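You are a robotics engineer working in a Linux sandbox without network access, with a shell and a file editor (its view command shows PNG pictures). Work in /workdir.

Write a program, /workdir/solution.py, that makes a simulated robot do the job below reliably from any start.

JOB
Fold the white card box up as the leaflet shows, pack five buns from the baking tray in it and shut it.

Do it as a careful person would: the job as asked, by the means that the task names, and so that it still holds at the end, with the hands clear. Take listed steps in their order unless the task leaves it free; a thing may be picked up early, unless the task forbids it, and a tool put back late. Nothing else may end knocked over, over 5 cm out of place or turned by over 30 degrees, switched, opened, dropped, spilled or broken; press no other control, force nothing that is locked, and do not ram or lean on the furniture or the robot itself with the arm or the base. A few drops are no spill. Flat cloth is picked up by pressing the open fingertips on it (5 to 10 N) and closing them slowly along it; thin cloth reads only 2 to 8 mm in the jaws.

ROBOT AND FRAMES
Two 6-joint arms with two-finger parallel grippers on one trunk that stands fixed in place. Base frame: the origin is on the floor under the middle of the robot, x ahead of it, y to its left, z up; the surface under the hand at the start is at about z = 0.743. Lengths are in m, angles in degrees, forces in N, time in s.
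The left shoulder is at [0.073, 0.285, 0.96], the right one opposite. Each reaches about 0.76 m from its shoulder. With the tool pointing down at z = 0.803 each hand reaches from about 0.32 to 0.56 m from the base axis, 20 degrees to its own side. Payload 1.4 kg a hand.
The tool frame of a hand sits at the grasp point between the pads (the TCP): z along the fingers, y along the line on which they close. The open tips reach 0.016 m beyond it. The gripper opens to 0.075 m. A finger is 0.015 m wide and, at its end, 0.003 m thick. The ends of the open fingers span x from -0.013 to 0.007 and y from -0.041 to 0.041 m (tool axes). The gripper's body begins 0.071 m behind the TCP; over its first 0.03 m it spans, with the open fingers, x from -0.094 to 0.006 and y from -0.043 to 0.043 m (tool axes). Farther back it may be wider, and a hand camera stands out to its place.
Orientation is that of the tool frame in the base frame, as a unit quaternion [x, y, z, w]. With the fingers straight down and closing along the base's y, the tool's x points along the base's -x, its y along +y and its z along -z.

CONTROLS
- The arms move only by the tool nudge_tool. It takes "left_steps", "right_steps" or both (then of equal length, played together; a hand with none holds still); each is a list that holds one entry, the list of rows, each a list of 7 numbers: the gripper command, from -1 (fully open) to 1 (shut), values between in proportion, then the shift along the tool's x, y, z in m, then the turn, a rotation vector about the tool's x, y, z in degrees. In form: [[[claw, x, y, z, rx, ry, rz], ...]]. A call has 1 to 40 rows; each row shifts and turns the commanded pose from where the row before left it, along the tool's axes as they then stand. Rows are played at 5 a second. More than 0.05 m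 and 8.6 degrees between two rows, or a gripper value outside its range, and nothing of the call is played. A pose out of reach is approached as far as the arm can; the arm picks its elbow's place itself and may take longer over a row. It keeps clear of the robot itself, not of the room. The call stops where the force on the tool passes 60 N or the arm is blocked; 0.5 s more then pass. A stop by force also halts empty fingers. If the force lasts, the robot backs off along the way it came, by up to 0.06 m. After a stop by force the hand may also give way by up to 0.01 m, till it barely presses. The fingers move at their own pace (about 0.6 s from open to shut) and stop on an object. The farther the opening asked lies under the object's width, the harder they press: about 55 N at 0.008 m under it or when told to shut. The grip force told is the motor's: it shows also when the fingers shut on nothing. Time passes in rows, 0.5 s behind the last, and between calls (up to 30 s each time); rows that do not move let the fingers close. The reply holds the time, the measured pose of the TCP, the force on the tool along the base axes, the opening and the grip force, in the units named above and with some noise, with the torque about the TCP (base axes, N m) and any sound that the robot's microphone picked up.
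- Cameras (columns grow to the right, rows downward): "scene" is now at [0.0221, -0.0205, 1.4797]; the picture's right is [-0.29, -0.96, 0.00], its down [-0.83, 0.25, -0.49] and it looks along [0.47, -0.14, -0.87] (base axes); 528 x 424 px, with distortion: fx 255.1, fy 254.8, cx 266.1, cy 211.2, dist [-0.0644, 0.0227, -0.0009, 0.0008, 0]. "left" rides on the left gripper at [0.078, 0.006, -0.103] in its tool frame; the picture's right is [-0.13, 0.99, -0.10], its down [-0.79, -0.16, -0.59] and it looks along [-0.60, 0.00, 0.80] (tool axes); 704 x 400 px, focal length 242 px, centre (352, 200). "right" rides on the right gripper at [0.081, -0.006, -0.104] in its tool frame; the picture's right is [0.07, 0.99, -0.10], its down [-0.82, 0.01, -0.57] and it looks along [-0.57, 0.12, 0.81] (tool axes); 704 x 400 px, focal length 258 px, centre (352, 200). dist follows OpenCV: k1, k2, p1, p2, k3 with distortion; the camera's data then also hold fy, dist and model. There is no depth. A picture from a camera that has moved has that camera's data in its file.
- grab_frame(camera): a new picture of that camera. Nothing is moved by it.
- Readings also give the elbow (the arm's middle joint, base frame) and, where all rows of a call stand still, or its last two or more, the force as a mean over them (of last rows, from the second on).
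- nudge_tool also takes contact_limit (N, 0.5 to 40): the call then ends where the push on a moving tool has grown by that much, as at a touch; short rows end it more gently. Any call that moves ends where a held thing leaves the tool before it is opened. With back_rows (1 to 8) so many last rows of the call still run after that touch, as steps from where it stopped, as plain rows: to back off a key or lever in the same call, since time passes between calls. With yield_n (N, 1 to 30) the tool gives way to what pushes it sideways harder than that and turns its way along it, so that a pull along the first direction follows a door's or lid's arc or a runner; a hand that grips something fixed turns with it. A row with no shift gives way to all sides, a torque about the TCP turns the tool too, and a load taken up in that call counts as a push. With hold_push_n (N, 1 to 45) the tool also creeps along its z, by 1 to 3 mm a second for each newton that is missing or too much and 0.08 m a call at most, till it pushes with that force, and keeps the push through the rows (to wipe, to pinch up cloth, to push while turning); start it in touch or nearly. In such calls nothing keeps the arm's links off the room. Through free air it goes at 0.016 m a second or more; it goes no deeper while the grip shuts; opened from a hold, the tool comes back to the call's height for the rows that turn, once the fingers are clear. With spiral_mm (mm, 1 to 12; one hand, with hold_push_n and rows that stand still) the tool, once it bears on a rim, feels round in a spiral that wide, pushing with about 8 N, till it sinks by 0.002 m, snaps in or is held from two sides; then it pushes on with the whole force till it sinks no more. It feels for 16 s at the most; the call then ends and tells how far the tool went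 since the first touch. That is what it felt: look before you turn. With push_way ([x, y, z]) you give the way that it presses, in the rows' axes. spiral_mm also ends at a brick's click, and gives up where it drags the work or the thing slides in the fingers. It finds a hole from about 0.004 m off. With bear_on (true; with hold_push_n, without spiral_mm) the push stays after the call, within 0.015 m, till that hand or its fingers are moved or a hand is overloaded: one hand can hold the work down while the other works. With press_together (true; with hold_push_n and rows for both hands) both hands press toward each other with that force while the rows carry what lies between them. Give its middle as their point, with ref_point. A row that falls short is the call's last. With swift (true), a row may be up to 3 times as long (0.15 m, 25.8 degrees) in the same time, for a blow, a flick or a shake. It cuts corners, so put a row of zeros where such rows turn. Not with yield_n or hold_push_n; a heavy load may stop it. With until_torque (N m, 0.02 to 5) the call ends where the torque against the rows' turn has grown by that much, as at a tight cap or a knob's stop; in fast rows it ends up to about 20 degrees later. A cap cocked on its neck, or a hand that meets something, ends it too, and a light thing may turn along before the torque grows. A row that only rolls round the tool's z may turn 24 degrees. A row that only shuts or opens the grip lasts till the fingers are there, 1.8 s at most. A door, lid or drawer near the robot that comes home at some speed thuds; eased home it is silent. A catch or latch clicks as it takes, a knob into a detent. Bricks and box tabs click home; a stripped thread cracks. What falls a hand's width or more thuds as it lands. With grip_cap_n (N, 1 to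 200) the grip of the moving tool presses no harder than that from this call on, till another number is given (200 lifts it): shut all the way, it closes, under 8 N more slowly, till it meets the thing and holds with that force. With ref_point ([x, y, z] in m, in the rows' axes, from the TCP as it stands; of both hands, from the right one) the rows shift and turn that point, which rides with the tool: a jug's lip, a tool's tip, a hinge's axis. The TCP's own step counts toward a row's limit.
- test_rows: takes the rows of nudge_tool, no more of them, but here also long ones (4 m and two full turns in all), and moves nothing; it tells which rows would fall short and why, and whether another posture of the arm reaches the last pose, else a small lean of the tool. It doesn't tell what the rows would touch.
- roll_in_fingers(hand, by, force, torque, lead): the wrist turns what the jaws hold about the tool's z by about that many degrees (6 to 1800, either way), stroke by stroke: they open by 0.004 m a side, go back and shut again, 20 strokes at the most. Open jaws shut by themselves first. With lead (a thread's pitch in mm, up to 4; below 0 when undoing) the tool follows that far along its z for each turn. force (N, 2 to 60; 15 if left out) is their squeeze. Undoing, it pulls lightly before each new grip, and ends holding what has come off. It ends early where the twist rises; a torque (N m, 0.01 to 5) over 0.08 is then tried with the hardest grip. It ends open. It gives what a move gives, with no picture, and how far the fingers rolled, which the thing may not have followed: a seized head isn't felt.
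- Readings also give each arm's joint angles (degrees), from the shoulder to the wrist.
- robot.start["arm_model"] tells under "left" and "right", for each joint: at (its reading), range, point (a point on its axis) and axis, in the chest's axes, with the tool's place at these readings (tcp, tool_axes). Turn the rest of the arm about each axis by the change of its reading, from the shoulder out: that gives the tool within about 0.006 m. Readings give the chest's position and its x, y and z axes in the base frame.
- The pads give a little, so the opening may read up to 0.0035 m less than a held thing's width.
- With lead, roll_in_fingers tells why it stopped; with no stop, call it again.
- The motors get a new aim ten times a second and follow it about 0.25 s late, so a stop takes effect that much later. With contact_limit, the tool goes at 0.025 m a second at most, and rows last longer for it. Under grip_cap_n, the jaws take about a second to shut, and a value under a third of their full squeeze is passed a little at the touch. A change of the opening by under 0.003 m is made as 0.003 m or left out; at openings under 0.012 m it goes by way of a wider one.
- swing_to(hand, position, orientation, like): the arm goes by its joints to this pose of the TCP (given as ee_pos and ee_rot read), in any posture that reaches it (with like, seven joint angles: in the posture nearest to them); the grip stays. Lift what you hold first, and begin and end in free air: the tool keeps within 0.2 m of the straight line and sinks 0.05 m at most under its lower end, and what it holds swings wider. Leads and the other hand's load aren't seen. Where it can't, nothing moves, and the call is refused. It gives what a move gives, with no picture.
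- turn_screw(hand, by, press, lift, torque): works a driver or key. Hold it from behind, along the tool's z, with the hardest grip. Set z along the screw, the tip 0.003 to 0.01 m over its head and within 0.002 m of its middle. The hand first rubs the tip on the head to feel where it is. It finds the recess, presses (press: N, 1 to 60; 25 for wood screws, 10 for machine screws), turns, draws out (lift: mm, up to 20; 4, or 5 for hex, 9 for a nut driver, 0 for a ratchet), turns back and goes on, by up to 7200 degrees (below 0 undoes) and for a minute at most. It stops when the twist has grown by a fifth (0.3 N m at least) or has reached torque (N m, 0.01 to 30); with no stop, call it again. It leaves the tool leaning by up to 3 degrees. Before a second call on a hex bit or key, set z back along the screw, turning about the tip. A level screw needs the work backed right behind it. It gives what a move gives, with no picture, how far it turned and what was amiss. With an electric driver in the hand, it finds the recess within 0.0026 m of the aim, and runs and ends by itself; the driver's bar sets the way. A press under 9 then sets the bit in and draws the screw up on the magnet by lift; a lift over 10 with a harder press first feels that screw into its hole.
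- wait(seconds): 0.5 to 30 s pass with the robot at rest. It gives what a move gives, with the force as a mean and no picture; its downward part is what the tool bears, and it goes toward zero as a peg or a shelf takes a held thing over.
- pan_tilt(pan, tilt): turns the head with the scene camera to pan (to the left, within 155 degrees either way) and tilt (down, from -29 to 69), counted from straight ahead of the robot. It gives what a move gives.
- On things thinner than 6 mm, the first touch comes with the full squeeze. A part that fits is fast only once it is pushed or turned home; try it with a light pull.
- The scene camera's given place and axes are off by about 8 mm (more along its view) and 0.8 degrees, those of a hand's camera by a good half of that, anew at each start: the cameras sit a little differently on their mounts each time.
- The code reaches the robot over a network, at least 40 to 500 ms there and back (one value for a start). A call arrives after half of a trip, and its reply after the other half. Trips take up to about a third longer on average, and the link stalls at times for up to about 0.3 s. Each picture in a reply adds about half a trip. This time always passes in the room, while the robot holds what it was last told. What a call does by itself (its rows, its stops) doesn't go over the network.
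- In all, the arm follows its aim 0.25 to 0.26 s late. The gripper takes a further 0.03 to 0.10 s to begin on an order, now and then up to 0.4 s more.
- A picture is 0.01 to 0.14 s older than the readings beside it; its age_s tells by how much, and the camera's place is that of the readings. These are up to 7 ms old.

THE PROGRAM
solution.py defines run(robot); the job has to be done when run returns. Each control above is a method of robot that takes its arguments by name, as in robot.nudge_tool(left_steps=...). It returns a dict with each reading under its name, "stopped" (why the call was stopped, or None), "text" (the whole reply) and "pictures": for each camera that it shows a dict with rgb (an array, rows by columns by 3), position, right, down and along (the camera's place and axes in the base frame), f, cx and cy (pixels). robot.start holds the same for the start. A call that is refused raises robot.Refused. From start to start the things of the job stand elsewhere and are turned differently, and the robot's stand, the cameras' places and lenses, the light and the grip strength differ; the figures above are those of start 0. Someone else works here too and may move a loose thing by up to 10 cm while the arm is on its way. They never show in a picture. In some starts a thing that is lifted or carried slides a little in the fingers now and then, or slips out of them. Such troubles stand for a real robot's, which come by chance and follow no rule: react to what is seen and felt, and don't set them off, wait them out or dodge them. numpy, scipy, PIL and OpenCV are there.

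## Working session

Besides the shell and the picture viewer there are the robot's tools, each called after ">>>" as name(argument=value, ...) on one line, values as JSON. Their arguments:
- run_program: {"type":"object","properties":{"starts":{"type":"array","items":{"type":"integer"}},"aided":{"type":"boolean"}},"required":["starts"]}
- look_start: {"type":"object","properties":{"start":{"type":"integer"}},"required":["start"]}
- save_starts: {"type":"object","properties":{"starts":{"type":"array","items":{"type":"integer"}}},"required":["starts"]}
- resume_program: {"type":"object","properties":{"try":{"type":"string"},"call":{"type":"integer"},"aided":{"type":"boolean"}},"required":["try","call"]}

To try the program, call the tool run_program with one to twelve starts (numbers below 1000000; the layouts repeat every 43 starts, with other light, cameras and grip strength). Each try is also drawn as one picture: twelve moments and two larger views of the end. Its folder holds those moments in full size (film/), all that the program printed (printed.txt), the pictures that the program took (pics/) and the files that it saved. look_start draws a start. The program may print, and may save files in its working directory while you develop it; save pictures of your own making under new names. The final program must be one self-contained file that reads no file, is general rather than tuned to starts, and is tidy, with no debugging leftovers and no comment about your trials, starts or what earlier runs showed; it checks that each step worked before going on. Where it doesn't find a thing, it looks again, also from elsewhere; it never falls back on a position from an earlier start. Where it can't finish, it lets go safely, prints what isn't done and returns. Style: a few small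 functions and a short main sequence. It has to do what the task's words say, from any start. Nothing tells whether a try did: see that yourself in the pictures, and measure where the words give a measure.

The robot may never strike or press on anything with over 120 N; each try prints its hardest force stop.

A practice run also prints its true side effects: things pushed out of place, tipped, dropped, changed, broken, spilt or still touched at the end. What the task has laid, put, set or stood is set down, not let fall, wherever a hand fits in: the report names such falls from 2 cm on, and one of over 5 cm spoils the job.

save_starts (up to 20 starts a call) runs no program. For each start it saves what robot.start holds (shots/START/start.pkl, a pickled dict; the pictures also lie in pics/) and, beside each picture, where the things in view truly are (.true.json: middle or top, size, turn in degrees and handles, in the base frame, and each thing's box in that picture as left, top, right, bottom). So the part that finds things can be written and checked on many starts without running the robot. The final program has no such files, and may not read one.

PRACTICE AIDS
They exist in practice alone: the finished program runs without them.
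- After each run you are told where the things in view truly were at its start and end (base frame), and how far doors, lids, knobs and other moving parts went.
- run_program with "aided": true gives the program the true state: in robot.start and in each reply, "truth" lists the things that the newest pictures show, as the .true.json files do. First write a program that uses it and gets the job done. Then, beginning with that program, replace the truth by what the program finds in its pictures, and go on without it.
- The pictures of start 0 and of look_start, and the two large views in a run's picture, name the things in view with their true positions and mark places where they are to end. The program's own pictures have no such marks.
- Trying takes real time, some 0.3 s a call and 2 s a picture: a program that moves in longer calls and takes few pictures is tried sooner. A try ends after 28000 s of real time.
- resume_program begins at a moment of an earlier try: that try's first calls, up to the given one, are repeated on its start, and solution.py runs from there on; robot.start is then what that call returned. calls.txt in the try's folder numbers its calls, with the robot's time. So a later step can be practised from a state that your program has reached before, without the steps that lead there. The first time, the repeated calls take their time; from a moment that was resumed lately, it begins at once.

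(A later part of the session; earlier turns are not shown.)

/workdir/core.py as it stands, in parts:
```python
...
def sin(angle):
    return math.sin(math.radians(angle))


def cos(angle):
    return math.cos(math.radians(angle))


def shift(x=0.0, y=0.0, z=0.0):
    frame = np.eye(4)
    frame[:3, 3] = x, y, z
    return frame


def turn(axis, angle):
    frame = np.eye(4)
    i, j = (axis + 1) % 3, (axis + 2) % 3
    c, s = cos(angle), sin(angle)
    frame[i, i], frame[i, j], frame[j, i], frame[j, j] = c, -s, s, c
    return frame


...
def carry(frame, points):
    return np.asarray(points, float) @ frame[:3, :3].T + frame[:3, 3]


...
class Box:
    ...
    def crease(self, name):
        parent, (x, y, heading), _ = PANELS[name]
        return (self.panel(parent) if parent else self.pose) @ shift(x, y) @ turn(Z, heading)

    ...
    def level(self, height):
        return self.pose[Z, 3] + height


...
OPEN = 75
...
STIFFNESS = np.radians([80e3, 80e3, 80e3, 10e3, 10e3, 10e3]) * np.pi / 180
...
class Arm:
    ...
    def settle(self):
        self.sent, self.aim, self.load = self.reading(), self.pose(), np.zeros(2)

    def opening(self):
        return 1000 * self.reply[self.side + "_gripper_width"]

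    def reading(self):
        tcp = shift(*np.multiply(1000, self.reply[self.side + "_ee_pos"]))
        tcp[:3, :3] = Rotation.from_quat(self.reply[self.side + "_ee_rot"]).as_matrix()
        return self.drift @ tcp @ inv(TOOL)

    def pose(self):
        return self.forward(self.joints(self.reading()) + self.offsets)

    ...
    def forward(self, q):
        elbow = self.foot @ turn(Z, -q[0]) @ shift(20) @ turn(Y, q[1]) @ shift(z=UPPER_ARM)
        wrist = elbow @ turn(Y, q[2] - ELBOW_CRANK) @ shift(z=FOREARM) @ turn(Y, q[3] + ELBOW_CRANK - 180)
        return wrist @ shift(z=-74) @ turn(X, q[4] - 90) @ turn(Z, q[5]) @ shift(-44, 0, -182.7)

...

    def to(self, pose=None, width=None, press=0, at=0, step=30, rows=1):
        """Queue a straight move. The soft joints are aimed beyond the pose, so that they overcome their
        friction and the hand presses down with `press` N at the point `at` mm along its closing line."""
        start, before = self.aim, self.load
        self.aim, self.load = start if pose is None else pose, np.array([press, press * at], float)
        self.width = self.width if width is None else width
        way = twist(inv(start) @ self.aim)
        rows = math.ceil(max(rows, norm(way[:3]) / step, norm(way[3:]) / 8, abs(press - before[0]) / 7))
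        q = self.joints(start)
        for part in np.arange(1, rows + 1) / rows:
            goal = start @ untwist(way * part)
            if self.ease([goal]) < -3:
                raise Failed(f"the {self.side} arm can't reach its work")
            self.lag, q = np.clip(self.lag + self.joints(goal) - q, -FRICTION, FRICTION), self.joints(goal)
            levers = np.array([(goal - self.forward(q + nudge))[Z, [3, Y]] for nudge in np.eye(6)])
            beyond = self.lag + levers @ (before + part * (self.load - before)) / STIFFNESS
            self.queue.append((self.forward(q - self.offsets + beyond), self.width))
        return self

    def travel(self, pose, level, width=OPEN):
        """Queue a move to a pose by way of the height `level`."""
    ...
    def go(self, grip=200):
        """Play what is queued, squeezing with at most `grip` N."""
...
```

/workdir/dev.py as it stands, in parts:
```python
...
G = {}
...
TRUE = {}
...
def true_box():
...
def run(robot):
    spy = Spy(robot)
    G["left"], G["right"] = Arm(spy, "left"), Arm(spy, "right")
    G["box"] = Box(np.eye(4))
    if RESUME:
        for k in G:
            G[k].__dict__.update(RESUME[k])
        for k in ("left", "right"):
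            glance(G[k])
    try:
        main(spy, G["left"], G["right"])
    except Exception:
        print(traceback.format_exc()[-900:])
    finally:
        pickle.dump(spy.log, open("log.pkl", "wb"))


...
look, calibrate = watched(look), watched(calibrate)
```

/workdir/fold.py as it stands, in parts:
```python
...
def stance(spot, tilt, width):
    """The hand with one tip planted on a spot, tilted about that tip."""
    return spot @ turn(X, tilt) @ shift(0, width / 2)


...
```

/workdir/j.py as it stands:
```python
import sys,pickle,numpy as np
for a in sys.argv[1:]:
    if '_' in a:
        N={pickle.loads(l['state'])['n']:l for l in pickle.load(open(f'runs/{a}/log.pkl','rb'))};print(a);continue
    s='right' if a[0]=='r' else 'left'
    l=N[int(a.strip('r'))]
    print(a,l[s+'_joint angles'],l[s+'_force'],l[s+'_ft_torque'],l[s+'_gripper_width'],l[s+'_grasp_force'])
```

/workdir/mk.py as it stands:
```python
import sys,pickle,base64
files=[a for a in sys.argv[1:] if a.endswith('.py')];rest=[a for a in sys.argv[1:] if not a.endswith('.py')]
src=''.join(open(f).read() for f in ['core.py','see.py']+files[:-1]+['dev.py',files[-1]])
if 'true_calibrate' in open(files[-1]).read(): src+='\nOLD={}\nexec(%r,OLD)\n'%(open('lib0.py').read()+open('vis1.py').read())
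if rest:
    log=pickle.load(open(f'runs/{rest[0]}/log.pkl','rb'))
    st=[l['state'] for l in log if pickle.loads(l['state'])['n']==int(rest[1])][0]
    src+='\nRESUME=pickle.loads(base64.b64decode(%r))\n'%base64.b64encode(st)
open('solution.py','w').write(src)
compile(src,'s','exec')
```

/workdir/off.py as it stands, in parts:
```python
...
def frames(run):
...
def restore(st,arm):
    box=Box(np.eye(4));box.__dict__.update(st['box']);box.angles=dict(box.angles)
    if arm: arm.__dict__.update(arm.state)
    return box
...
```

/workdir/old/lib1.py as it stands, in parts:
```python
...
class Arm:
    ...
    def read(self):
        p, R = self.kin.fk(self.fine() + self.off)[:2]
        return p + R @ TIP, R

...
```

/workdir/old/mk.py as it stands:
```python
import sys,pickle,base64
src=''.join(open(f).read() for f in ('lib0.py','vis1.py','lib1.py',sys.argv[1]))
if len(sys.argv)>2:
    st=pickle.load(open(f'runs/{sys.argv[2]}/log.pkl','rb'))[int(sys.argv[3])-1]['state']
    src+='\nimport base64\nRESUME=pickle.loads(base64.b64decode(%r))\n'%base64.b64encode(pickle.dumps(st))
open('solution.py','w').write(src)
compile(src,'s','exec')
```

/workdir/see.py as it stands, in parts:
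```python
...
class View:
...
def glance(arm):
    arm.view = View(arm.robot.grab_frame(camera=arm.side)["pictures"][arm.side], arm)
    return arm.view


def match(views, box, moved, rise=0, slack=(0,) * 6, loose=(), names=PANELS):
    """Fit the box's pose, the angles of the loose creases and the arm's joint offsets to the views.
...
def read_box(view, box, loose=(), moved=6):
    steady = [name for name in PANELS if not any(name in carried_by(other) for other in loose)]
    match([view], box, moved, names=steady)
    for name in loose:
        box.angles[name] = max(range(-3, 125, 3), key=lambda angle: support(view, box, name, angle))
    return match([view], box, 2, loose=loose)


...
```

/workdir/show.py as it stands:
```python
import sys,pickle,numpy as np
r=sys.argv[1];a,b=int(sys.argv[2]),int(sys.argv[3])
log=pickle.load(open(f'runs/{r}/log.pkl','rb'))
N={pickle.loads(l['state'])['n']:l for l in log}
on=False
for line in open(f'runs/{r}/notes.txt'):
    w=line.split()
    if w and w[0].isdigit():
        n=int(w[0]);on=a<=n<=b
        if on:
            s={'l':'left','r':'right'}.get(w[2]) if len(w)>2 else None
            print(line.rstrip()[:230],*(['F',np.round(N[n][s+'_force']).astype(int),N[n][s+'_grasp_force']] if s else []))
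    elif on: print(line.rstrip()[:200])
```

>>> resume_program(try="024_start8", call=10, aided=true)

```text
start 8: the program ran to its end; ended at 84 s after 39 calls; force stops 0; side effects: the hand isn't clear of bun box; picture: runs/028_start8/film.png
truly, at the start (base frame, m): white card box middle [0.441, 0.195, 0.743], turned 11.0 degrees; bun middle [0.519, -0.124, 0.759], turned -74.0 degrees; white card box inside top [0.44, 0.196, 0.744], turned 11.0 degrees; bun middle [0.367, -0.158, 0.759], turned 98.0 degrees; bun middle [0.461, -0.17, 0.759], turned 111.0 degrees; bun middle [0.408, -0.231, 0.759], turned -46.0 degrees; bun middle [0.565, -0.178, 0.759], turned 106.0 degrees; white card box left front ear middle [0.35, 0.052, 0.743], turned to -0.0 degrees (shut 90.0, open 0.0); white card box left side middle [0.327, 0.173, 0.743], turned to 0.0 degrees (shut 90.0, open 0.0); white card box front wall middle [0.463, 0.075, 0.743], turned to -0.0 degrees (shut 90.0, open 0.0); white card box wall top middle [0.469, 0.048, 0.743], turned to -0.0 degrees (shut 90.0, open 0.0); white card box inner wall middle [0.474, 0.021, 0.743], turned to 0.0 degrees (shut 90.0, open 0.0); white card box left back ear middle [0.304, 0.291, 0.743], turned to 0.0 degrees (shut 90.0, open 0.0); white card box back wall middle [0.418, 0.314, 0.743], turned to -0.0 degrees (shut 90.0, open 0.0); baking tray middle [0.467, -0.178, 0.746], turned 107.0 degrees; white card box right front ear middle [0.578, 0.096, 0.743], turned to -0.0 degrees (shut 90.0, open 0.0)
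truly, at the end (base frame, m): white card box middle [0.427, 0.186, 0.743], turned 10.0 degrees; bun middle [0.519, -0.124, 0.759], turned -74.0 degrees; white card box inside top [0.426, 0.187, 0.744], turned 10.0 degrees; bun middle [0.367, -0.158, 0.759], turned 98.0 degrees; bun middle [0.461, -0.17, 0.759], turned 111.0 degrees; bun middle [0.408, -0.231, 0.759], turned -46.0 degrees; bun middle [0.565, -0.178, 0.759], turned 106.0 degrees; white card box left side middle [0.312, 0.165, 0.743], turned to 0.0 degrees (shut 90.0, open 0.0); white card box left back ear middle [0.291, 0.283, 0.743], turned to 0.1 degrees (shut 90.0, open 0.0); white card box back wall middle [0.405, 0.305, 0.743], turned to 0.0 degrees (shut 90.0, open 0.0); white card box left front ear middle [0.335, 0.044, 0.743], turned to 0.0 degrees (shut 90.0, open 0.0); white card box front wall middle [0.449, 0.066, 0.743], turned to 0.1 degrees (shut 90.0, open 0.0); white card box left lid wing middle [0.279, 0.403, 0.743], turned to 0.0 degrees (shut 90.0, open 0.0); white card box wall top middle [0.454, 0.039, 0.743], turned to -0.0 degrees (shut 90.0, open 0.0); white card box right side middle [0.541, 0.206, 0.743], turned to 0.0 degrees (shut 90.0, open 0.0); white card box lid middle [0.384, 0.419, 0.743], turned to -0.0 degrees (shut 90.0, open 0.0)
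truly, parts that move: white card box left front ear turns from 90 (shut) to 0 (open) degrees: -0 at the start, -0 to -0 on the way, 0 at the end; white card box left side turns from 90 (shut) to 0 (open) degrees: 0 at the start, 0 to 13.2 on the way, 0 at the end; white card box front wall turns from 90 (shut) to 0 (open) degrees: -0 at the start, -0 to 0.1 on the way, 0.1 at the end; white card box wall top turns from 90 (shut) to 0 (open) degrees: -0 at the start, -0 to -0 on the way, -0 at the end; white card box inner wall turns from 90 (shut) to 0 (open) degrees: 0 at the start, 0 to 0 on the way, -0 at the end; white card box left back ear turns from 90 (shut) to 0 (open) degrees: 0 at the start, 0 to 0.1 on the way, 0.1 at the end; white card box back wall turns from 90 (shut) to 0 (open) degrees: -0 at the start, -0 to -0 on the way, 0 at the end; white card box right front ear turns from 90 (shut) to 0 (open) degrees: -0 at the start, -0 to -0 on the way, -0 at the end
24 5 -2.5: 66.8 4N 0.2 | 3: 63.8 0N 0.6 | 6: 46.8 0N 0.6
rest 0.6
24 8 -2.5: 64.0 11N 0.5 | 3: 63.6 9N 7.6 | 6: 63.4 8N 11.5 | 8: 63.4 8N 12.9 | 10: 47.3 0N 0.0
rest 0.0
24 11 -2.5: 63.4 13N 0.1 | 3: 63.2 13N 7.2 | 6: 63.0 12N 11.5 | 8: 63.0 11N 13.2 | 10: 41.8 0N 0.0
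rest 0.0
24 14 -2.5: 63.6 13N 0.0 | 3: 63.2 12N 7.6 | 6: 63.0 11N 10.9 | 8: 63.0 10N 13.1 | 10: 43.7 0N 0.0
rest 0.0
24 18 -2.5: 64.0 15N 0.3 | 3: 63.6 14N 8.0 | 6: 63.4 15N 11.6 | 8: 46.8 0N 0.0
rest 0.0
```

```bash
cd /workdir && python3 show.py 028_start8 13 60 | cut -c1-130; python3 j.py 028_start8 19 20 21 22 23 24; cat runs/028_start8/calls.txt | tail -3; ls runs/028_start8/film
```

```text
13 31s l [-117   34   -2] err [-8  4 -2  1  2  0] w 75.0/75 | box 441 194 743 11 F [ 0  1 25] 0.0
14 32s l [-114   34   -2] err [-7  4 -2  1  1  0] w 66.8/40 | box 440 194 743 11 F [ 0 -1 25] 4.3
15 34s l [-110   32    2] err [-5  2 -1  1  1  0] w 63.8/40 | box 440 194 743 11 F [-1  0 24] 0.1
16 34s l [-103   31    3] err [ 0  1 -2  0  0  0] w 46.8/40 | box 438 193 743 11 F [-1  2 22] 0.0
17 37s l [-110   30   16] err [-1  0 -1  0  0  0] w 74.8/75 | box 439 193 743 11 F [0 0 0] 0.0
19 40s l [-117   33   -2] err [-7  3 -2  1  1  0] w 74.8/75 | box 439 193 743 11 F [ 2  1 25] 0.7
20 42s l [-112   34   -2] err [-6  4 -2  1  1  0] w 64.0/40 | box 437 192 743 11 F [ 0  0 24] 10.9
21 43s l [-110   32    2] err [-6  2 -1  1  1  0] w 63.6/40 | box 437 192 743 11 Ls8 F [-3 -1 23] 9.0
22 44s l [-110   32    4] err [-6  2 -1  1  1  0] w 63.4/40 | box 437 192 743 11 Ls12 F [-2  0 24] 8.2
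23 45s l [-109   32    5] err [-6  2 -1  1  0  0] w 63.4/40 | box 437 192 743 11 Ls13 F [-3  1 24] 7.9
24 46s l [-103   31    5] err [ 0  1 -2  0  0  0] w 47.3/40 | box 435 191 743 11 F [ 3  0 23] 0.0
25 48s l [-110   29   17] err [-1 -1  0  0  0  0] w 75.0/75 | box 435 191 743 11 F [ 0 -1  0] 0.1
27 52s l [-117   32   -2] err [-7  2 -1  0  1  0] w 75.0/75 | box 435 191 743 11 F [ 0  2 25] 0.1
28 53s l [-112   33   -2] err [-6  3 -2  1  1  0] w 63.4/40 | box 434 190 743 11 F [ 0 -1 25] 13.1
29 54s l [-110   31    2] err [-6  1 -1  1  1  0] w 63.2/40 | box 434 190 743 11 Ls7 F [-2 -1 24] 12.7
30 55s l [-109   31    4] err [-6  1 -1  1  1  0] w 63.0/40 | box 434 190 743 11 Ls12 F [-3 -2 22] 11.7
31 56s l [-109   31    5] err [-6  1 -1  1  1  0] w 63.0/40 | box 434 190 743 11 Ls13 F [-2 -2 24] 10.6
32 58s l [-101   30    4] err [ 2  0 -3  0  0  0] w 41.8/40 | box 431 189 743 11 F [-1  0 23] 0.0
33 60s l [-110   29   17] err [-1 -1  0  0  0  0] w 74.8/75 | box 432 189 743 11 F [0 0 0] 0.2
35 64s l [-117   33   -2] err [-8  3 -2  1  1  0] w 74.8/75 | box 432 189 743 11 F [ 0  0 25] 0.3
36 65s l [-112   33   -2] err [-6  3 -2  1  1  0] w 63.6/40 | box 432 189 743 11 F [ 1  0 24] 13.0
37 66s l [-111   32    2] err [-7  2 -1  1  1  0] w 63.2/40 | box 432 189 743 11 Ls8 F [ 0 -1 24] 11.7
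38 67s l [-109   31    4] err [-6  1 -1  1  1  0] w 63.0/40 | box 432 189 743 11 Ls11 F [-2 -1 25] 11.2
39 68s l [-109   31    5] err [-6  1 -1  1  1  0] w 63.0/40 | box 432 189 743 11 Ls13 F [-3 -2 24] 10.3
40 70s l [-103   29    4] err [ 0 -1 -3  0  0 -1] w 43.7/40 | box 429 187 743 10 F [ 3 -1 22] 0.1
41 72s l [-109   28   15] err [ 0 -2 -1  0  0  0] w 75.0/75 | box 430 187 743 10 F [ 2 -1 -1] 0.1
43 75s l [-118   34   -2] err [-8  4 -2  1  1  0] w 75.0/75 | box 429 187 743 10 F [ 0  0 25] 0.1
44 77s l [-112   34   -2] err [-6  4 -2  1  1  0] w 64.0/40 | box 429 187 743 10 F [ 0  0 25] 14.8
45 78s l [-110   33    2] err [-6  3 -1  1  1  0] w 63.6/40 | box 429 187 743 10 Ls8 F [-1 -1 25] 14.0
46 80s l [-109   32    4] err [-6  2 -1  1  1  0] w 63.4/40 | box 429 187 743 10 Ls12 F [ 0 -1 25] 14.8
47 81s l [-103   31    4] err [ 0  1 -2  0  0  0] w 46.8/40 | box 427 186 743 10 F [ 0  0 23] 0.0
48 84s l [-110   29   17] err [-1 -1  0  0  0  0] w 74.5/75 | box 427 186 743 10 F [ 0 -1  0] 0.1
028_start8
19 [27.9, 31.2, 0.0, 122.0, 32.4, 93.7, -52.1] [1.7, 1.2, 24.6] [-0.14, -0.91, -0.14] 0.0748 0.7
20 [27.6, 31.9, 0.0, 120.9, 33.1, 94.1, -52.2] [0.4, -0.1, 24.0] [-0.06, -1.08, -0.1] 0.064 10.9
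21 [25.9, 34.6, 0.0, 114.8, 40.6, 91.2, -54.0] [-3.0, -1.3, 23.1] [0.07, -1.35, -0.12] 0.0636 9.0
22 [25.0, 36.2, 0.0, 111.7, 44.4, 89.6, -55.0] [-2.0, -0.2, 24.2] [-0.01, -1.33, -0.06] 0.0634 8.2
23 [24.5, 37.4, 0.0, 109.5, 47.1, 88.6, -55.6] [-2.7, 0.7, 24.1] [-0.06, -1.29, -0.1] 0.0634 7.9
24 [23.3, 39.0, 0.0, 106.8, 49.1, 87.3, -57.2] [3.3, -0.1, 23.0] [-0.03, -0.85, 0.02] 0.0473 0.0
47 81.3 s nudge_tool
48 83.6 s nudge_tool
49 83.9 s grab_frame
00_25s.png
01_31s.png
02_37s.png
03_43s.png
04_48s.png
05_54s.png
06_60s.png
07_66s.png
08_72s.png
09_78s.png
10_84s.png
11_84s.png
```

```bash
cd /workdir && cat > t8.py <<'E'
exec(open('off.py').read())
PLAY=(0.5,0.5,0.6,1.5,1.5,1)
first=None
for st,cam,arm,p in frames(sys.argv[1]):
    if cam!='left' or not int(sys.argv[2])<=st['n']<=int(sys.argv[3]): continue
    box=restore(st,arm); t=true_box()
    if first is None: first=box.pose@inv(t.pose)
    B0=box.pose
    box.pose=first@t.pose; box.angles=t.angles
    v=View(p,arm)
    sh=match([v],box,0); sh=match([v],box,0)
    hand=arm.forward(v.q+arm.usual+v.play); w=arm.opening()
    rel=inv(box.pose)@hand; rel0=inv(box.pose)@arm.forward(v.q+arm.usual)
    print(st['n'],f"{sh:.2f} w {w:.1f}",'play',v.play,'tips',carry(rel,[[0,-w/2,0],[0,w/2,0]]).ravel(),'read',carry(rel0,[[0,-w/2,0],[0,w/2,0]]).ravel(),t.angles['left side'])
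E
python3 t8.py 025_start8 13 54
```

```text
14 0.70 w 75.0 play [-0.6 -0.  -0.7  1.3  0.1 -0.4] tips [-146.6   33.4    8.1  -71.7   33.2   11.6] read [-148.1   30.3    5.5  -73.2   30.     9.5] 0.0
16 0.68 w 75.0 play [-0.4 -0.2 -0.9  0.7  0.5 -0.5] tips [-148.5   34.7   -0.2  -73.5   34.1    2.1] read [-154.1   34.1   -3.6  -79.1   33.8   -2. ] 0.0
18 0.66 w 67.0 play [-0.3 -0.2 -0.6  0.8  0.5 -0.8] tips [-141.1   35.5    0.1  -74.1   34.9    2.3] read [-144.6   33.3   -2.7  -77.6   33.3   -0.7] 0.1
20 0.65 w 66.1 play [-0.4 -0.1 -0.6  0.8  0.5 -0.9] tips [-139.9   35.     0.9  -73.8   34.4    2.4] read [-143.3   32.3   -1.7  -77.2   32.3   -0.5] 1.0
22 0.67 w 65.9 play [-0.3 -0.1 -0.6  0.8  0.5 -0.9] tips [-139.9   35.1    2.3  -74.    34.4    2.6] read [-143.6   32.7   -0.4  -77.7   32.7   -0.3] 2.3
24 0.62 w 65.9 play [-0.3 -0.2 -0.3  0.4  0.6 -0.6] tips [-139.9   34.7    2.6  -74.1   34.3    2. ] read [-142.9   32.4    0.8  -77.1   32.4   -0.2] 3.7
26 0.62 w 65.9 play [-0.3 -0.1 -0.3  0.4  0.6 -0.7] tips [-140.1   34.9    3.7  -74.2   34.3    1.8] read [-143.    32.3    2.   -77.1   32.2   -0.2] 5.2
28 0.62 w 65.7 play [-0.2 -0.1 -0.2  0.3  0.7 -0.6] tips [-140.2   35.1    4.1  -74.6   34.6    1.5] read [-142.9   32.2    2.8  -77.3   32.2   -0.2] 6.1
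30 0.65 w 65.7 play [-0.2 -0.2 -0.1  0.2  0.7 -0.5] tips [-140.2   35.     6.7  -74.7   34.6    1.7] read [-142.5   32.3    5.4  -77.    32.2   -0.1] 9.1
32 0.58 w 51.0 play [-0.4  0.1 -0.6  0.7  0.3 -0.6] tips [-125.1   34.6    8.1  -74.4   34.3    1.9] read [-128.1   32.4    6.3  -77.5   32.3    0.1] 0.0
34 0.76 w 75.0 play [-0.6 -0.1 -0.5  1.2  0.  -1.2] tips [-144.    34.2   19.2  -69.    33.7   18.6] read [-145.5   29.9   16.4  -70.5   30.2   16.5] 0.0
36 0.68 w 75.0 play [-0.6 -0.  -0.6  1.2  0.1 -0.9] tips [-149.9   30.2    7.4  -75.    30.3   10.9] read [-151.6   26.4    5.   -76.8   26.9    8.9] 0.0
38 0.66 w 74.8 play [-0.5 -0.2 -0.8  0.7  0.4 -0.8] tips [-151.9   29.7    0.   -77.1   29.7    2.4] read [-157.9   28.5   -3.4  -83.1   28.7   -1.7] 0.0
40 0.58 w 63.0 play [-0.3 -0.2 -0.5  0.6  0.5 -0.7] tips [-140.2   30.5   -0.2  -77.3   30.3    2.1] read [-143.9   28.6   -2.7  -80.9   28.8   -0.8] 0.1
42 0.65 w 63.0 play [-0.3 -0.2 -0.5  0.7  0.5 -0.7] tips [-140.5   31.     0.3  -77.6   30.9    1.9] read [-143.9   29.    -2.2  -80.9   29.3   -0.9] 0.8
44 0.59 w 62.8 play [-0.3 -0.1 -0.5  0.7  0.5 -0.7] tips [-140.1   31.1    1.9  -77.3   30.9    2.3] read [-143.2   28.8   -0.4  -80.4   29.    -0.2] 2.1
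46 0.60 w 62.8 play [-0.1 -0.  -0.5  0.5  0.5 -0.4] tips [-140.1   29.5    2.4  -77.3   29.5    1.9] read [-143.2   28.6    0.5  -80.4   28.8   -0.4] 3.6
48 0.61 w 62.8 play [-0.2 -0.1 -0.3  0.4  0.4 -0.5] tips [-140.    30.4    3.6  -77.3   30.5    1.7] read [-142.8   28.7    2.   -80.    29.    -0.1] 5.0
50 0.62 w 62.8 play [-0.2 -0.  -0.4  0.4  0.4 -0.4] tips [-140.3   30.1    4.4  -77.5   30.2    1.6] read [-142.8   28.7    2.9  -80.1   29.    -0.1] 6.0
52 0.62 w 62.4 play [-0.1 -0.  -0.4  0.4  0.4 -0.3] tips [-140.    29.9    6.7  -77.8   30.     1.6] read [-142.1   28.6    5.3  -79.9   28.9    0. ] 8.8
54 0.56 w 62.2 play [-0.1  0.1 -0.7  1.1  0.9 -0.6] tips [-138.8   31.1   10.9  -77.2   30.8    2.8] read [-141.5   28.1    8.4  -79.8   28.3    0.2] 12.3
```

```bash
cd /workdir && sed -i 's/for kw in \[dict(grip=5).*/for kw in [dict(grip=9, tilts=(-6, -3, 3, 8, 10, 12, 14, 17, 20, 25, 30)), dict(grip=14, tilts=(-6, -3, 3, 8, 10, 12, 14, 17, 20, 25, 30)), dict(grip=11, tilts=(-10, -3, 3, 8, 10, 12, 14, 17, 20, 25, 30))]:/' e15.py && python3 mk.py fold.py e15.py 024_start8 10
```

```text
(no output)
```

>>> resume_program(try="024_start8", call=10, aided=true)

```text
start 8: the program ran to its end; ended at 58 s after 22 calls; force stops 0; side effects: the hand isn't clear of bun box; picture: runs/029_start8/film.png
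truly, at the start (base frame, m): white card box middle [0.441, 0.195, 0.743], turned 11.0 degrees; bun middle [0.519, -0.124, 0.759], turned -74.0 degrees; white card box inside top [0.44, 0.196, 0.744], turned 11.0 degrees; bun middle [0.367, -0.158, 0.759], turned 98.0 degrees; bun middle [0.461, -0.17, 0.759], turned 111.0 degrees; bun middle [0.408, -0.231, 0.759], turned -46.0 degrees; bun middle [0.565, -0.178, 0.759], turned 106.0 degrees; white card box left front ear middle [0.35, 0.052, 0.743], turned to -0.0 degrees (shut 90.0, open 0.0); white card box left side middle [0.327, 0.173, 0.743], turned to 0.0 degrees (shut 90.0, open 0.0); white card box front wall middle [0.463, 0.075, 0.743], turned to -0.0 degrees (shut 90.0, open 0.0); white card box wall top middle [0.469, 0.048, 0.743], turned to -0.0 degrees (shut 90.0, open 0.0); white card box inner wall middle [0.474, 0.021, 0.743], turned to 0.0 degrees (shut 90.0, open 0.0); white card box left back ear middle [0.304, 0.291, 0.743], turned to 0.0 degrees (shut 90.0, open 0.0); white card box back wall middle [0.418, 0.314, 0.743], turned to -0.0 degrees (shut 90.0, open 0.0); baking tray middle [0.467, -0.178, 0.746], turned 107.0 degrees; white card box right front ear middle [0.578, 0.096, 0.743], turned to -0.0 degrees (shut 90.0, open 0.0)
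truly, at the end (base frame, m): white card box middle [0.445, 0.197, 0.743], turned 12.0 degrees; bun middle [0.519, -0.124, 0.759], turned -74.0 degrees; white card box inside top [0.445, 0.198, 0.744], turned 12.0 degrees; bun middle [0.367, -0.158, 0.759], turned 98.0 degrees; bun middle [0.461, -0.17, 0.759], turned 111.0 degrees; bun middle [0.408, -0.231, 0.759], turned -46.0 degrees; bun middle [0.565, -0.178, 0.759], turned 106.0 degrees; white card box left side middle [0.332, 0.173, 0.743], turned to 0.0 degrees (shut 90.0, open 0.0); white card box left back ear middle [0.308, 0.292, 0.743], turned to 0.1 degrees (shut 90.0, open 0.0); white card box back wall middle [0.421, 0.316, 0.743], turned to 0.0 degrees (shut 90.0, open 0.0); white card box left front ear middle [0.356, 0.053, 0.743], turned to 0.1 degrees (shut 90.0, open 0.0); white card box front wall middle [0.47, 0.078, 0.743], turned to 0.0 degrees (shut 90.0, open 0.0); white card box left lid wing middle [0.293, 0.411, 0.743], turned to 0.0 degrees (shut 90.0, open 0.0); white card box wall top middle [0.475, 0.051, 0.743], turned to -0.0 degrees (shut 90.0, open 0.0); white card box right side middle [0.559, 0.22, 0.743], turned to 0.0 degrees (shut 90.0, open 0.0); white card box lid middle [0.398, 0.429, 0.743], turned to -0.0 degrees (shut 90.0, open 0.0)
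truly, parts that move: white card box left front ear turns from 90 (shut) to 0 (open) degrees: -0 at the start, -0 to 0.1 on the way, 0.1 at the end; white card box left side turns from 90 (shut) to 0 (open) degrees: 0 at the start, 0 to 15.1 on the way, 0 at the end; white card box front wall turns from 90 (shut) to 0 (open) degrees: -0 at the start, -0 to 0.1 on the way, 0 at the end; white card box wall top turns from 90 (shut) to 0 (open) degrees: -0 at the start, -0 to -0 on the way, -0 at the end; white card box inner wall turns from 90 (shut) to 0 (open) degrees: 0 at the start, 0 to 0 on the way, -0 at the end; white card box left back ear turns from 90 (shut) to 0 (open) degrees: 0 at the start, 0 to 0.1 on the way, 0.1 at the end; white card box back wall turns from 90 (shut) to 0 (open) degrees: -0 at the start, -0 to -0 on the way, 0 at the end; white card box right front ear turns from 90 (shut) to 0 (open) degrees: -0 at the start, -0 to -0 on the way, -0 at the end
24 9 -6: 58.2 10N 0.0 | -3: 58.0 9N 3.4 | 3: 57.8 8N 10.0 | 8: 41.4 0N 0.1
rest 0.1
24 14 -6: 63.4 1N 0.1 | -3: 54.0 14N 2.3 | 3: 53.8 13N 9.4 | 8: 53.3 11N 15.1 | 10: 50.4 0N 0.2
rest 0.2
24 11 -10: 58.8 0N 0.2 | -3: 42.0 0N -0.0
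rest 0.0
```

```bash
cd /workdir && cat runs/023_start8/printed.txt runs/023_start3/printed.txt | cut -c1-120; for r in 022_start8 020_start8; do echo $r; grep -o "w [0-9./]* | box.*" runs/$r/notes.txt | awk '{print $2,$9,$10}' | tr '\n' ';' | cut -c1-1200; echo; done
```

```text
12  box 441 195 743 11
{'press': 24, 'grip': 10, 'low': -3, 'at': 0.375, 'lean': 0} w 67.0 f 13.4 51.9 peak 0
{'press': 24, 'grip': 6, 'low': -3, 'at': 0.375, 'lean': 0} w 64.3 f 5.5 49.6 peak 0
{'press': 24, 'grip': 15, 'low': -3, 'at': 0.375, 'lean': 0} w 64.3 f 13.6 63.4 peak 15
{'press': 24, 'grip': 10, 'low': -3, 'at': 0, 'lean': 0} w 64.9 f 14.3 49.3 peak 0
{'press': 28, 'grip': 15, 'low': -2.5, 'at': 0, 'lean': 0} w 64.7 f 3.2 63.4 peak 15
{'press': 24, 'grip': 10, 'low': -3, 'at': 0.375, 'lean': -20} w 65.1 f 2.5 49.8 peak 1
{'press': 24, 'grip': 10, 'low': -3, 'at': 0.375, 'lean': 20} w 63.6 f 10.9 50.8 peak 1
{'press': 24, 'grip': 10, 'low': -5, 'at': 0.375, 'lean': 0} w 64.5 f 10.0 52.1 peak 0
{'press': 14, 'grip': 7, 'low': -3, 'at': 0.375, 'lean': 0} w 63.0 f 0.0 50.4 peak 2
{'press': 14, 'grip': 12, 'low': -3, 'at': 0.375, 'lean': 0} w 61.7 f 7.7 55.2 peak 1
{'press': 24, 'grip': 25, 'low': -3, 'at': 0.375, 'lean': 0} w 60.1 f 13.7 51.7 peak 15
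13  box 416 176 737 -8
{'press': 24, 'grip': 10, 'low': -3, 'at': 0.375, 'lean': 0} w 64.8 f 10.5 63.9 peak 16
{'press': 24, 'grip': 6, 'low': -3, 'at': 0.375, 'lean': 0} w 67.2 f 7.8 54.0 peak 1
{'press': 24, 'grip': 15, 'low': -3, 'at': 0.375, 'lean': 0} w 65.4 f 13.9 64.5 peak 18
{'press': 24, 'grip': 10, 'low': -3, 'at': 0, 'lean': 0} w 65.7 f 14.6 64.8 peak 17
{'press': 28, 'grip': 15, 'low': -2.5, 'at': 0, 'lean': 0} w 66.9 f 15.6 66.0 peak 17
{'press': 24, 'grip': 10, 'low': -3, 'at': 0.375, 'lean': -20} w 68.4 f 13.4 67.2 peak 20
{'press': 24, 'grip': 10, 'low': -3, 'at': 0.375, 'lean': 20} w 64.5 f 7.8 62.4 peak 16
{'press': 24, 'grip': 10, 'low': -5, 'at': 0.375, 'lean': 0} w 58.8 f 15.5 58.2 peak 18
{'press': 14, 'grip': 7, 'low': -3, 'at': 0.375, 'lean': 0} w 65.1 f 14.5 62.7 peak 17
{'press': 14, 'grip': 12, 'low': -3, 'at': 0.375, 'lean': 0} w 65.4 f 10.6 53.1 peak 4
{'press': 24, 'grip': 25, 'low': -3, 'at': 0.375, 'lean': 0} w 67.2 f 21.5 53.1 peak 12
022_start8
75.0/75  ;75.0/75  ;75.0/75  ;75.0/75  ;75.0/75  ;73.1/40  ;48.5/40  ;75.0/75  ;66.8/40  ;44.1/40  ;75.0/75  ;66.6/40  ;44.9/40  ;75.0/75  ;65.9/40  ;45.1/40  ;75.0/75  ;67.4/40  ;47.5/40  ;74.5/75  ;66.4/40  ;39.7/40  ;74.8/75  ;65.1/40  ;41.2/40  ;74.5/75  ;67.8/40  ;42.6/40  ;75.0/75  ;

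020_start8
75.0/75  ;75.0/75  ;75.0/75  ;75.0/75  ;67.4/16  ;20.2/16  ;15.8/16  ;75.0/75  ;67.6/16  ;21.4/16  ;17.0/16  ;75.0/75  ;68.7/16  ;22.1/16  ;17.0/16  ;75.0/75  ;68.5/16  ;21.0/16  ;16.6/16  ;75.0/75  ;68.3/16  ;17.2/16  ;16.6/16  ;75.0/75  ;67.0/16  ;16.8/16  ;16.4/16  ;75.0/75  ;71.4/16  ;15.5/16  ;15.1/16  ;75.0/75  ;71.0/16  ;14.7/16  ;14.5/16  ;75.0/75  ;71.0/16  ;17.4/16  ;17.0/16  ;75.0/75  ;71.0/16  ;23.1/16  ;15.1/16  ;74.8/75  ;71.4/16  ;26.7/16  ;14.9/16  ;75.0/75  ;70.3/16  ;18.3/16  ;14.1/16  ;74.5/75  ;74.5/75  ;
```

```bash
cd /workdir && sed -i 's/for kw in \[dict(grip=9.*/for kw in [dict(grip=11, tilts=(-2.5, 2, 2, 2, 2, 5, 5, 5, 5, 5, 5, 5, 5, 5, 6,6,6,7,7,7,8,8,8,9,9,10)), dict(grip=18, press=38, tilts=(-2.5, 3, 8, 10, 12, 14, 17, 20))]:/' e15.py && python3 mk.py fold.py e15.py 024_start8 10
```

```text
(no output)
```

>>> resume_program(try="024_start8", call=10, aided=true)

```text
start 8: the program ran to its end; ended at 66 s after 31 calls; force stops 0; side effects: the hand isn't clear of bun box; picture: runs/030_start8/film.png
truly, at the start (base frame, m): white card box middle [0.441, 0.195, 0.743], turned 11.0 degrees; bun middle [0.519, -0.124, 0.759], turned -74.0 degrees; white card box inside top [0.44, 0.196, 0.744], turned 11.0 degrees; bun middle [0.367, -0.158, 0.759], turned 98.0 degrees; bun middle [0.461, -0.17, 0.759], turned 111.0 degrees; bun middle [0.408, -0.231, 0.759], turned -46.0 degrees; bun middle [0.565, -0.178, 0.759], turned 106.0 degrees; white card box left front ear middle [0.35, 0.052, 0.743], turned to -0.0 degrees (shut 90.0, open 0.0); white card box left side middle [0.327, 0.173, 0.743], turned to 0.0 degrees (shut 90.0, open 0.0); white card box front wall middle [0.463, 0.075, 0.743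], turned to -0.0 degrees (shut 90.0, open 0.0); white card box wall top middle [0.469, 0.048, 0.743], turned to -0.0 degrees (shut 90.0, open 0.0); white card box inner wall middle [0.474, 0.021, 0.743], turned to 0.0 degrees (shut 90.0, open 0.0); white card box left back ear middle [0.304, 0.291, 0.743], turned to 0.0 degrees (shut 90.0, open 0.0); white card box back wall middle [0.418, 0.314, 0.743], turned to -0.0 degrees (shut 90.0, open 0.0); baking tray middle [0.467, -0.178, 0.746], turned 107.0 degrees; white card box right front ear middle [0.578, 0.096, 0.743], turned to -0.0 degrees (shut 90.0, open 0.0)
truly, at the end (base frame, m): white card box middle [0.437, 0.192, 0.743], turned 11.0 degrees; bun middle [0.519, -0.124, 0.759], turned -74.0 degrees; white card box inside top [0.437, 0.194, 0.744], turned 11.0 degrees; bun middle [0.367, -0.158, 0.759], turned 98.0 degrees; bun middle [0.461, -0.17, 0.759], turned 111.0 degrees; bun middle [0.408, -0.231, 0.759], turned -46.0 degrees; bun middle [0.565, -0.178, 0.759], turned 106.0 degrees; white card box left side middle [0.323, 0.171, 0.743], turned to 1.0 degrees (shut 90.0, open 0.0); white card box left back ear middle [0.301, 0.289, 0.743], turned to 0.0 degrees (shut 90.0, open 0.0); white card box back wall middle [0.415, 0.311, 0.743], turned to 0.1 degrees (shut 90.0, open 0.0); white card box left front ear middle [0.346, 0.05, 0.743], turned to 0.0 degrees (shut 90.0, open 0.0); white card box front wall middle [0.459, 0.073, 0.743], turned to 0.1 degrees (shut 90.0, open 0.0); white card box left lid wing middle [0.288, 0.409, 0.743], turned to 0.0 degrees (shut 90.0, open 0.0); white card box wall top middle [0.465, 0.045, 0.743], turned to -0.0 degrees (shut 90.0, open 0.0); white card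 box right side middle [0.551, 0.213, 0.743], turned to 0.0 degrees (shut 90.0, open 0.0); white card box lid middle [0.393, 0.425, 0.743], turned to -0.1 degrees (shut 90.0, open 0.0)
truly, parts that move: white card box left front ear turns from 90 (shut) to 0 (open) degrees: -0 at the start, -0 to -0 on the way, 0 at the end; white card box left side turns from 90 (shut) to 0 (open) degrees: 0 at the start, 0 to 16 on the way, 1 at the end; white card box front wall turns from 90 (shut) to 0 (open) degrees: -0 at the start, -0 to 0.1 on the way, 0.1 at the end; white card box wall top turns from 90 (shut) to 0 (open) degrees: -0 at the start, -0 to -0 on the way, -0 at the end; white card box inner wall turns from 90 (shut) to 0 (open) degrees: 0 at the start, 0 to 0 on the way, 0 at the end; white card box left back ear turns from 90 (shut) to 0 (open) degrees: 0 at the start, 0 to 0 on the way, 0 at the end; white card box back wall turns from 90 (shut) to 0 (open) degrees: -0 at the start, -0 to 0.1 on the way, 0.1 at the end; white card box right front ear turns from 90 (shut) to 0 (open) degrees: -0 at the start, -0 to -0 on the way, -0 at the end
24 11 -2.5: 66.6 13N -0.0 | 2: 66.4 12N 6.4 | 2: 66.4 12N 6.4 | 2: 66.4 12N 6.4 | 2: 66.4 11N 6.4 | 5: 66.1 11N 10.3 | 5: 66.1 11N 10.4 | 5: 66.1 10N 10.4 | 5: 66.1 11N 10.4 | 5: 66.1 10N 10.4 | 5: 66.1 10N 10.4 | 5: 66.1 10N 10.4 | 5: 65.9 10N 10.4 | 5: 65.9 10N 10.5 | 6: 65.9 9N 11.3 | 6: 65.9 10N 11.3 | 6: 65.9 10N 11.3 | 7: 51.4 0N 0.0
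rest 0.0
38 18 -2.5: 63.6 2N 0.0 | 3: 62.4 15N 7.6 | 8: 61.9 15N 14.1 | 10: 61.7 15N 16.0 | 12: 39.5 0N 1.0
rest 1.0
```

```bash
cd /workdir && python3 - <<'E'
s=open('core.py').read()
s=s.replace("self.reading(), self.pose(), np.zeros(2)","self.reading(), self.pose(), np.zeros((3, 2))")
s=s.replace('''def to(self, pose=None, width=None, press=0, at=0, step=30, rows=1):''','''def to(self, pose=None, width=None, push=(0, 0, 0), at=0, step=30, rows=1):''')
s=s.replace("the hand presses down with `press` N at the point","the hand exerts the force `push` at the point")
s=s.replace("np.array([press, press * at], float)","np.outer(push, [1, at])")
s=s.replace("abs(press - before[0]) / 7","norm(push - before[:, 0]) / 7")
s=s.replace("(goal - self.forward(q + nudge))[Z, [3, Y]]","(self.forward(q + nudge) - goal)[:3, [3, Y]].ravel()")
s=s.replace("levers @ (before + part * (self.load - before)) / STIFFNESS","levers @ (before + part * (self.load - before)).ravel() / STIFFNESS")
open('core.py','w').write(s)
E
cat > e15.py <<'E'


def bite(L, box, name, along, press=24, side=0, grip=10, tilts=(-2.5, 3, 8, 10, 12, 14, 17, 20, 25, 30), at=0.5, inside=19.5):
    spot = box.crease(name) @ shift(along, -inside, 1.5)
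    way = turn(Z, 180)
    low = tilts[0]
    def move(tilt, width, claw, side):
        side = min(side, (3500 - press * (257 * sin(tilt) - 32)) / 257 / cos(tilt))
        L.to(stance(spot, tilt, width) @ way, claw, spot[:3, :3] @ [0, -side, -press], -way[Y, Y] * width * at)
    L.travel(stance(spot, low, OPEN) @ shift(z=8) @ way, box.level(20))
    L.to(stance(spot, low, OPEN) @ way, step=4)
    move(low, OPEN, OPEN, 0)
    L.go(grip)
    out = []
    w = 69
    for tilt in tilts:
        move(tilt, w, 40, side)
        L.go(grip)
        w = L.opening()
        out.append(f"{tilt}: {L.opening():.1f} {L.reply['left_grasp_force']:.0f}N {TRUE[name]['now']:.1f}")
        if w < 48: break
    print(press, side, grip, " | ".join(out))
    move(0, 75, 75, 0)
    L.to().to(shift(z=15) @ L.aim).to().go()
    print("rest", TRUE[name]['now'])
    read_box(glance(L), box)


def main(robot, L, R):
    box = G["box"]
    p = box.pose @ shift(0, 0, 1.5) @ turn(Z, -90)
    L.travel(shift(z=8) @ p, box.level(30), 0).to(p, step=4).to(push=(0, 0, -20)).go(30)
    for f in (4, 6, 8, 10, 12):
        L.to(push=(f, 0, -20), rows=3).go(30)
        if abs(L.pose()[X, 3] - p[X, 3]) > 20: break
    L.to().to(shift(z=30) @ L.aim, OPEN).go()
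    look(L, box)
    for kw in [dict(grip=20, press=30, side=7), dict(grip=26, press=38, side=9)]:
        try:
            bite(L, box, "left side", 30, **kw)
        except Failed as e:
            print(kw, e)
E
python3 mk.py fold.py e15.py 024_start8 10; sed -i 's/G\[k\].__dict__.update(RESUME\[k\])/G[k].__dict__.update({n: v for n, v in RESUME[k].items() if n != "load" or v.shape == (3, 2)})/' dev.py; python3 mk.py fold.py e15.py 024_start8 10
```

```text
(no output)
```

>>> resume_program(try="024_start8", call=10, aided=true)

```text
start 8: the program ran to its end; ended at 65 s after 22 calls; force stops 0; side effects: none; picture: runs/031_start8/film.png
truly, at the start (base frame, m): white card box middle [0.441, 0.195, 0.743], turned 11.0 degrees; bun middle [0.519, -0.124, 0.759], turned -74.0 degrees; white card box inside top [0.44, 0.196, 0.744], turned 11.0 degrees; bun middle [0.367, -0.158, 0.759], turned 98.0 degrees; bun middle [0.461, -0.17, 0.759], turned 111.0 degrees; bun middle [0.408, -0.231, 0.759], turned -46.0 degrees; bun middle [0.565, -0.178, 0.759], turned 106.0 degrees; white card box left front ear middle [0.35, 0.052, 0.743], turned to -0.0 degrees (shut 90.0, open 0.0); white card box left side middle [0.327, 0.173, 0.743], turned to 0.0 degrees (shut 90.0, open 0.0); white card box front wall middle [0.463, 0.075, 0.743], turned to -0.0 degrees (shut 90.0, open 0.0); white card box wall top middle [0.469, 0.048, 0.743], turned to -0.0 degrees (shut 90.0, open 0.0); white card box inner wall middle [0.474, 0.021, 0.743], turned to 0.0 degrees (shut 90.0, open 0.0); white card box left back ear middle [0.304, 0.291, 0.743], turned to 0.0 degrees (shut 90.0, open 0.0); white card box back wall middle [0.418, 0.314, 0.743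], turned to -0.0 degrees (shut 90.0, open 0.0); baking tray middle [0.467, -0.178, 0.746], turned 107.0 degrees; white card box right front ear middle [0.578, 0.096, 0.743], turned to -0.0 degrees (shut 90.0, open 0.0)
truly, at the end (base frame, m): white card box middle [0.573, 0.192, 0.743], turned 10.0 degrees; bun middle [0.519, -0.124, 0.759], turned -74.0 degrees; white card box inside top [0.573, 0.193, 0.744], turned 10.0 degrees; bun middle [0.367, -0.158, 0.759], turned 98.0 degrees; bun middle [0.461, -0.17, 0.759], turned 111.0 degrees; bun middle [0.408, -0.231, 0.759], turned -46.0 degrees; bun middle [0.565, -0.178, 0.759], turned 106.0 degrees; white card box left side middle [0.459, 0.171, 0.743], turned to 0.0 degrees (shut 90.0, open 0.0); white card box left back ear middle [0.437, 0.29, 0.743], turned to 0.2 degrees (shut 90.0, open 0.0); white card box left front ear middle [0.48, 0.051, 0.743], turned to 0.2 degrees (shut 90.0, open 0.0); white card box back wall middle [0.551, 0.311, 0.743], turned to 0.0 degrees (shut 90.0, open 0.0); white card box left lid wing middle [0.426, 0.41, 0.743], turned to 0.0 degrees (shut 90.0, open 0.0); white card box front wall middle [0.594, 0.072, 0.743], turned to 0.3 degrees (shut 90.0, open 0.0); white card box lid middle [0.531, 0.425, 0.743], turned to -0.0 degrees (shut 90.0, open 0.0); white card box wall top middle [0.599, 0.045, 0.743], turned to 0.1 degrees (shut 90.0, open 0.0); white card box inner wall middle [0.604, 0.018, 0.743], turned to 0.0 degrees (shut 90.0, open 0.0)
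truly, parts that move: white card box left front ear turns from 90 (shut) to 0 (open) degrees: -0 at the start, -0 to 0.2 on the way, 0.2 at the end; white card box left side turns from 90 (shut) to 0 (open) degrees: 0 at the start, 0 to 0.5 on the way, 0 at the end; white card box front wall turns from 90 (shut) to 0 (open) degrees: -0 at the start, -0 to 0.5 on the way, 0.3 at the end; white card box wall top turns from 90 (shut) to 0 (open) degrees: -0 at the start, -0 to 0.1 on the way, 0.1 at the end; white card box inner wall turns from 90 (shut) to 0 (open) degrees: 0 at the start, 0 to 0 on the way, 0 at the end; white card box left back ear turns from 90 (shut) to 0 (open) degrees: 0 at the start, 0 to 0.2 on the way, 0.2 at the end; white card box back wall turns from 90 (shut) to 0 (open) degrees: -0 at the start, -0 to -0 on the way, 0 at the end; white card box right front ear turns from 90 (shut) to 0 (open) degrees: -0 at the start, -0 to -0 on the way, 0 at the end
30 7 20 -2.5: 66.4 19N 0.0 | 3: 52.7 8N -0.0 | 8: 39.3 0N 0.1
rest 0.1
38 9 26 -2.5: 63.8 23N 0.1 | 3: 58.6 23N 0.5 | 8: 52.7 25N 0.2 | 10: 44.3 20N -0.0
rest 0.0
```

```bash
cd /workdir && python3 show.py 031_start8 13 60 | cut -c1-130
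```

```text
13 32s l [-4  0  1] err [-4  0 -1  0  0  0] w 0.0/0 | box 441 195 743 11 F [ 0  1 21] 12.4
14 34s l [-2  0  0] err [-2  0 -1  0  0  0] w 0.0/0 | box 441 195 743 11 F [-6  0 21] 12.2
15 35s l [ 4 -2  0] err [ 4 -2 -1  0 -1  0] w 0.0/0 | box 446 194 743 11 F [-8  2 16] 11.9
16 36s l [ 37 -13   1] err [ 37 -13  -1  -3  -8  -1] w 0.0/0 | box 481 189 743 12 F [-4  0 16] 12.4
17 38s l [ 0  1 31] err [ 0  1  0  1  0 -1] w 74.5/75 | box 463 193 743 10 F [-4  2  1] 0.0
18 41s l [12 71 94] err [ 0  2 -1  0  0  0] w 74.5/75 | box 463 193 743 10 F [-1  0 -2] 0.1
    look 0.89 pose err [ 24.7 -11.2   0.1  -0.6] off [ 0.  -0.   0.   0.1  0.2 -0. ]
20 45s l [-120   35   -5] err [-11   5  -4   1   2   0] w 74.5/75 | box 463 193 743 10 F [-1  2 31] 0.2
21 46s l [-113   32   -4] err [-7  2 -4  0  1  0] w 66.4/40 | box 461 192 743 10 F [-10   0  31] 18.8
22 48s l [-92  25   0] err [13 -5 -3  0 -3  0] w 52.7/40 | box 479 191 743 10 F [-2 -1 28] 7.7
23 49s l [-80  25   2] err [18 -5 -4  0 -4 -1] w 39.3/40 | box 486 191 743 10 F [-8 -2 29] 0.1
24 52s l [-109   30   15] err [ 0  0 -2  0  0  0] w 75.0/75 | box 490 192 743 10 F [ 3 -1 -2] 0.0
26 56s l [-120   34   -5] err [-11   4  -4   1   2   0] w 75.0/75 | box 490 192 743 10 F [ 2  1 36] 0.2
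27 57s l [-112   30   -4] err [-6  0 -4  0  1  0] w 63.8/40 | box 487 191 743 10 F [-9 -1 36] 23.0
28 58s l [-87  24  -4] err [16 -6 -7 -1 -4 -1] w 58.6/40 | box 515 192 743 11 F [-8 -1 34] 23.3
29 60s l [-61  18  -4] err [ 40 -12  -9  -2  -8  -1] w 52.7/40 | box 545 192 743 11 F [-7 -2 32] 24.7
30 61s l [-45  13  -4] err [ 53 -17 -10  -3 -11  -2] w 44.3/40 | box 566 192 743 11 F [-6  0 32] 20.2
31 64s l [-107   32   18] err [2 2 1 0 0 0] w 75.0/75 | box 573 192 743 10 F [0 0 1] 0.0
```

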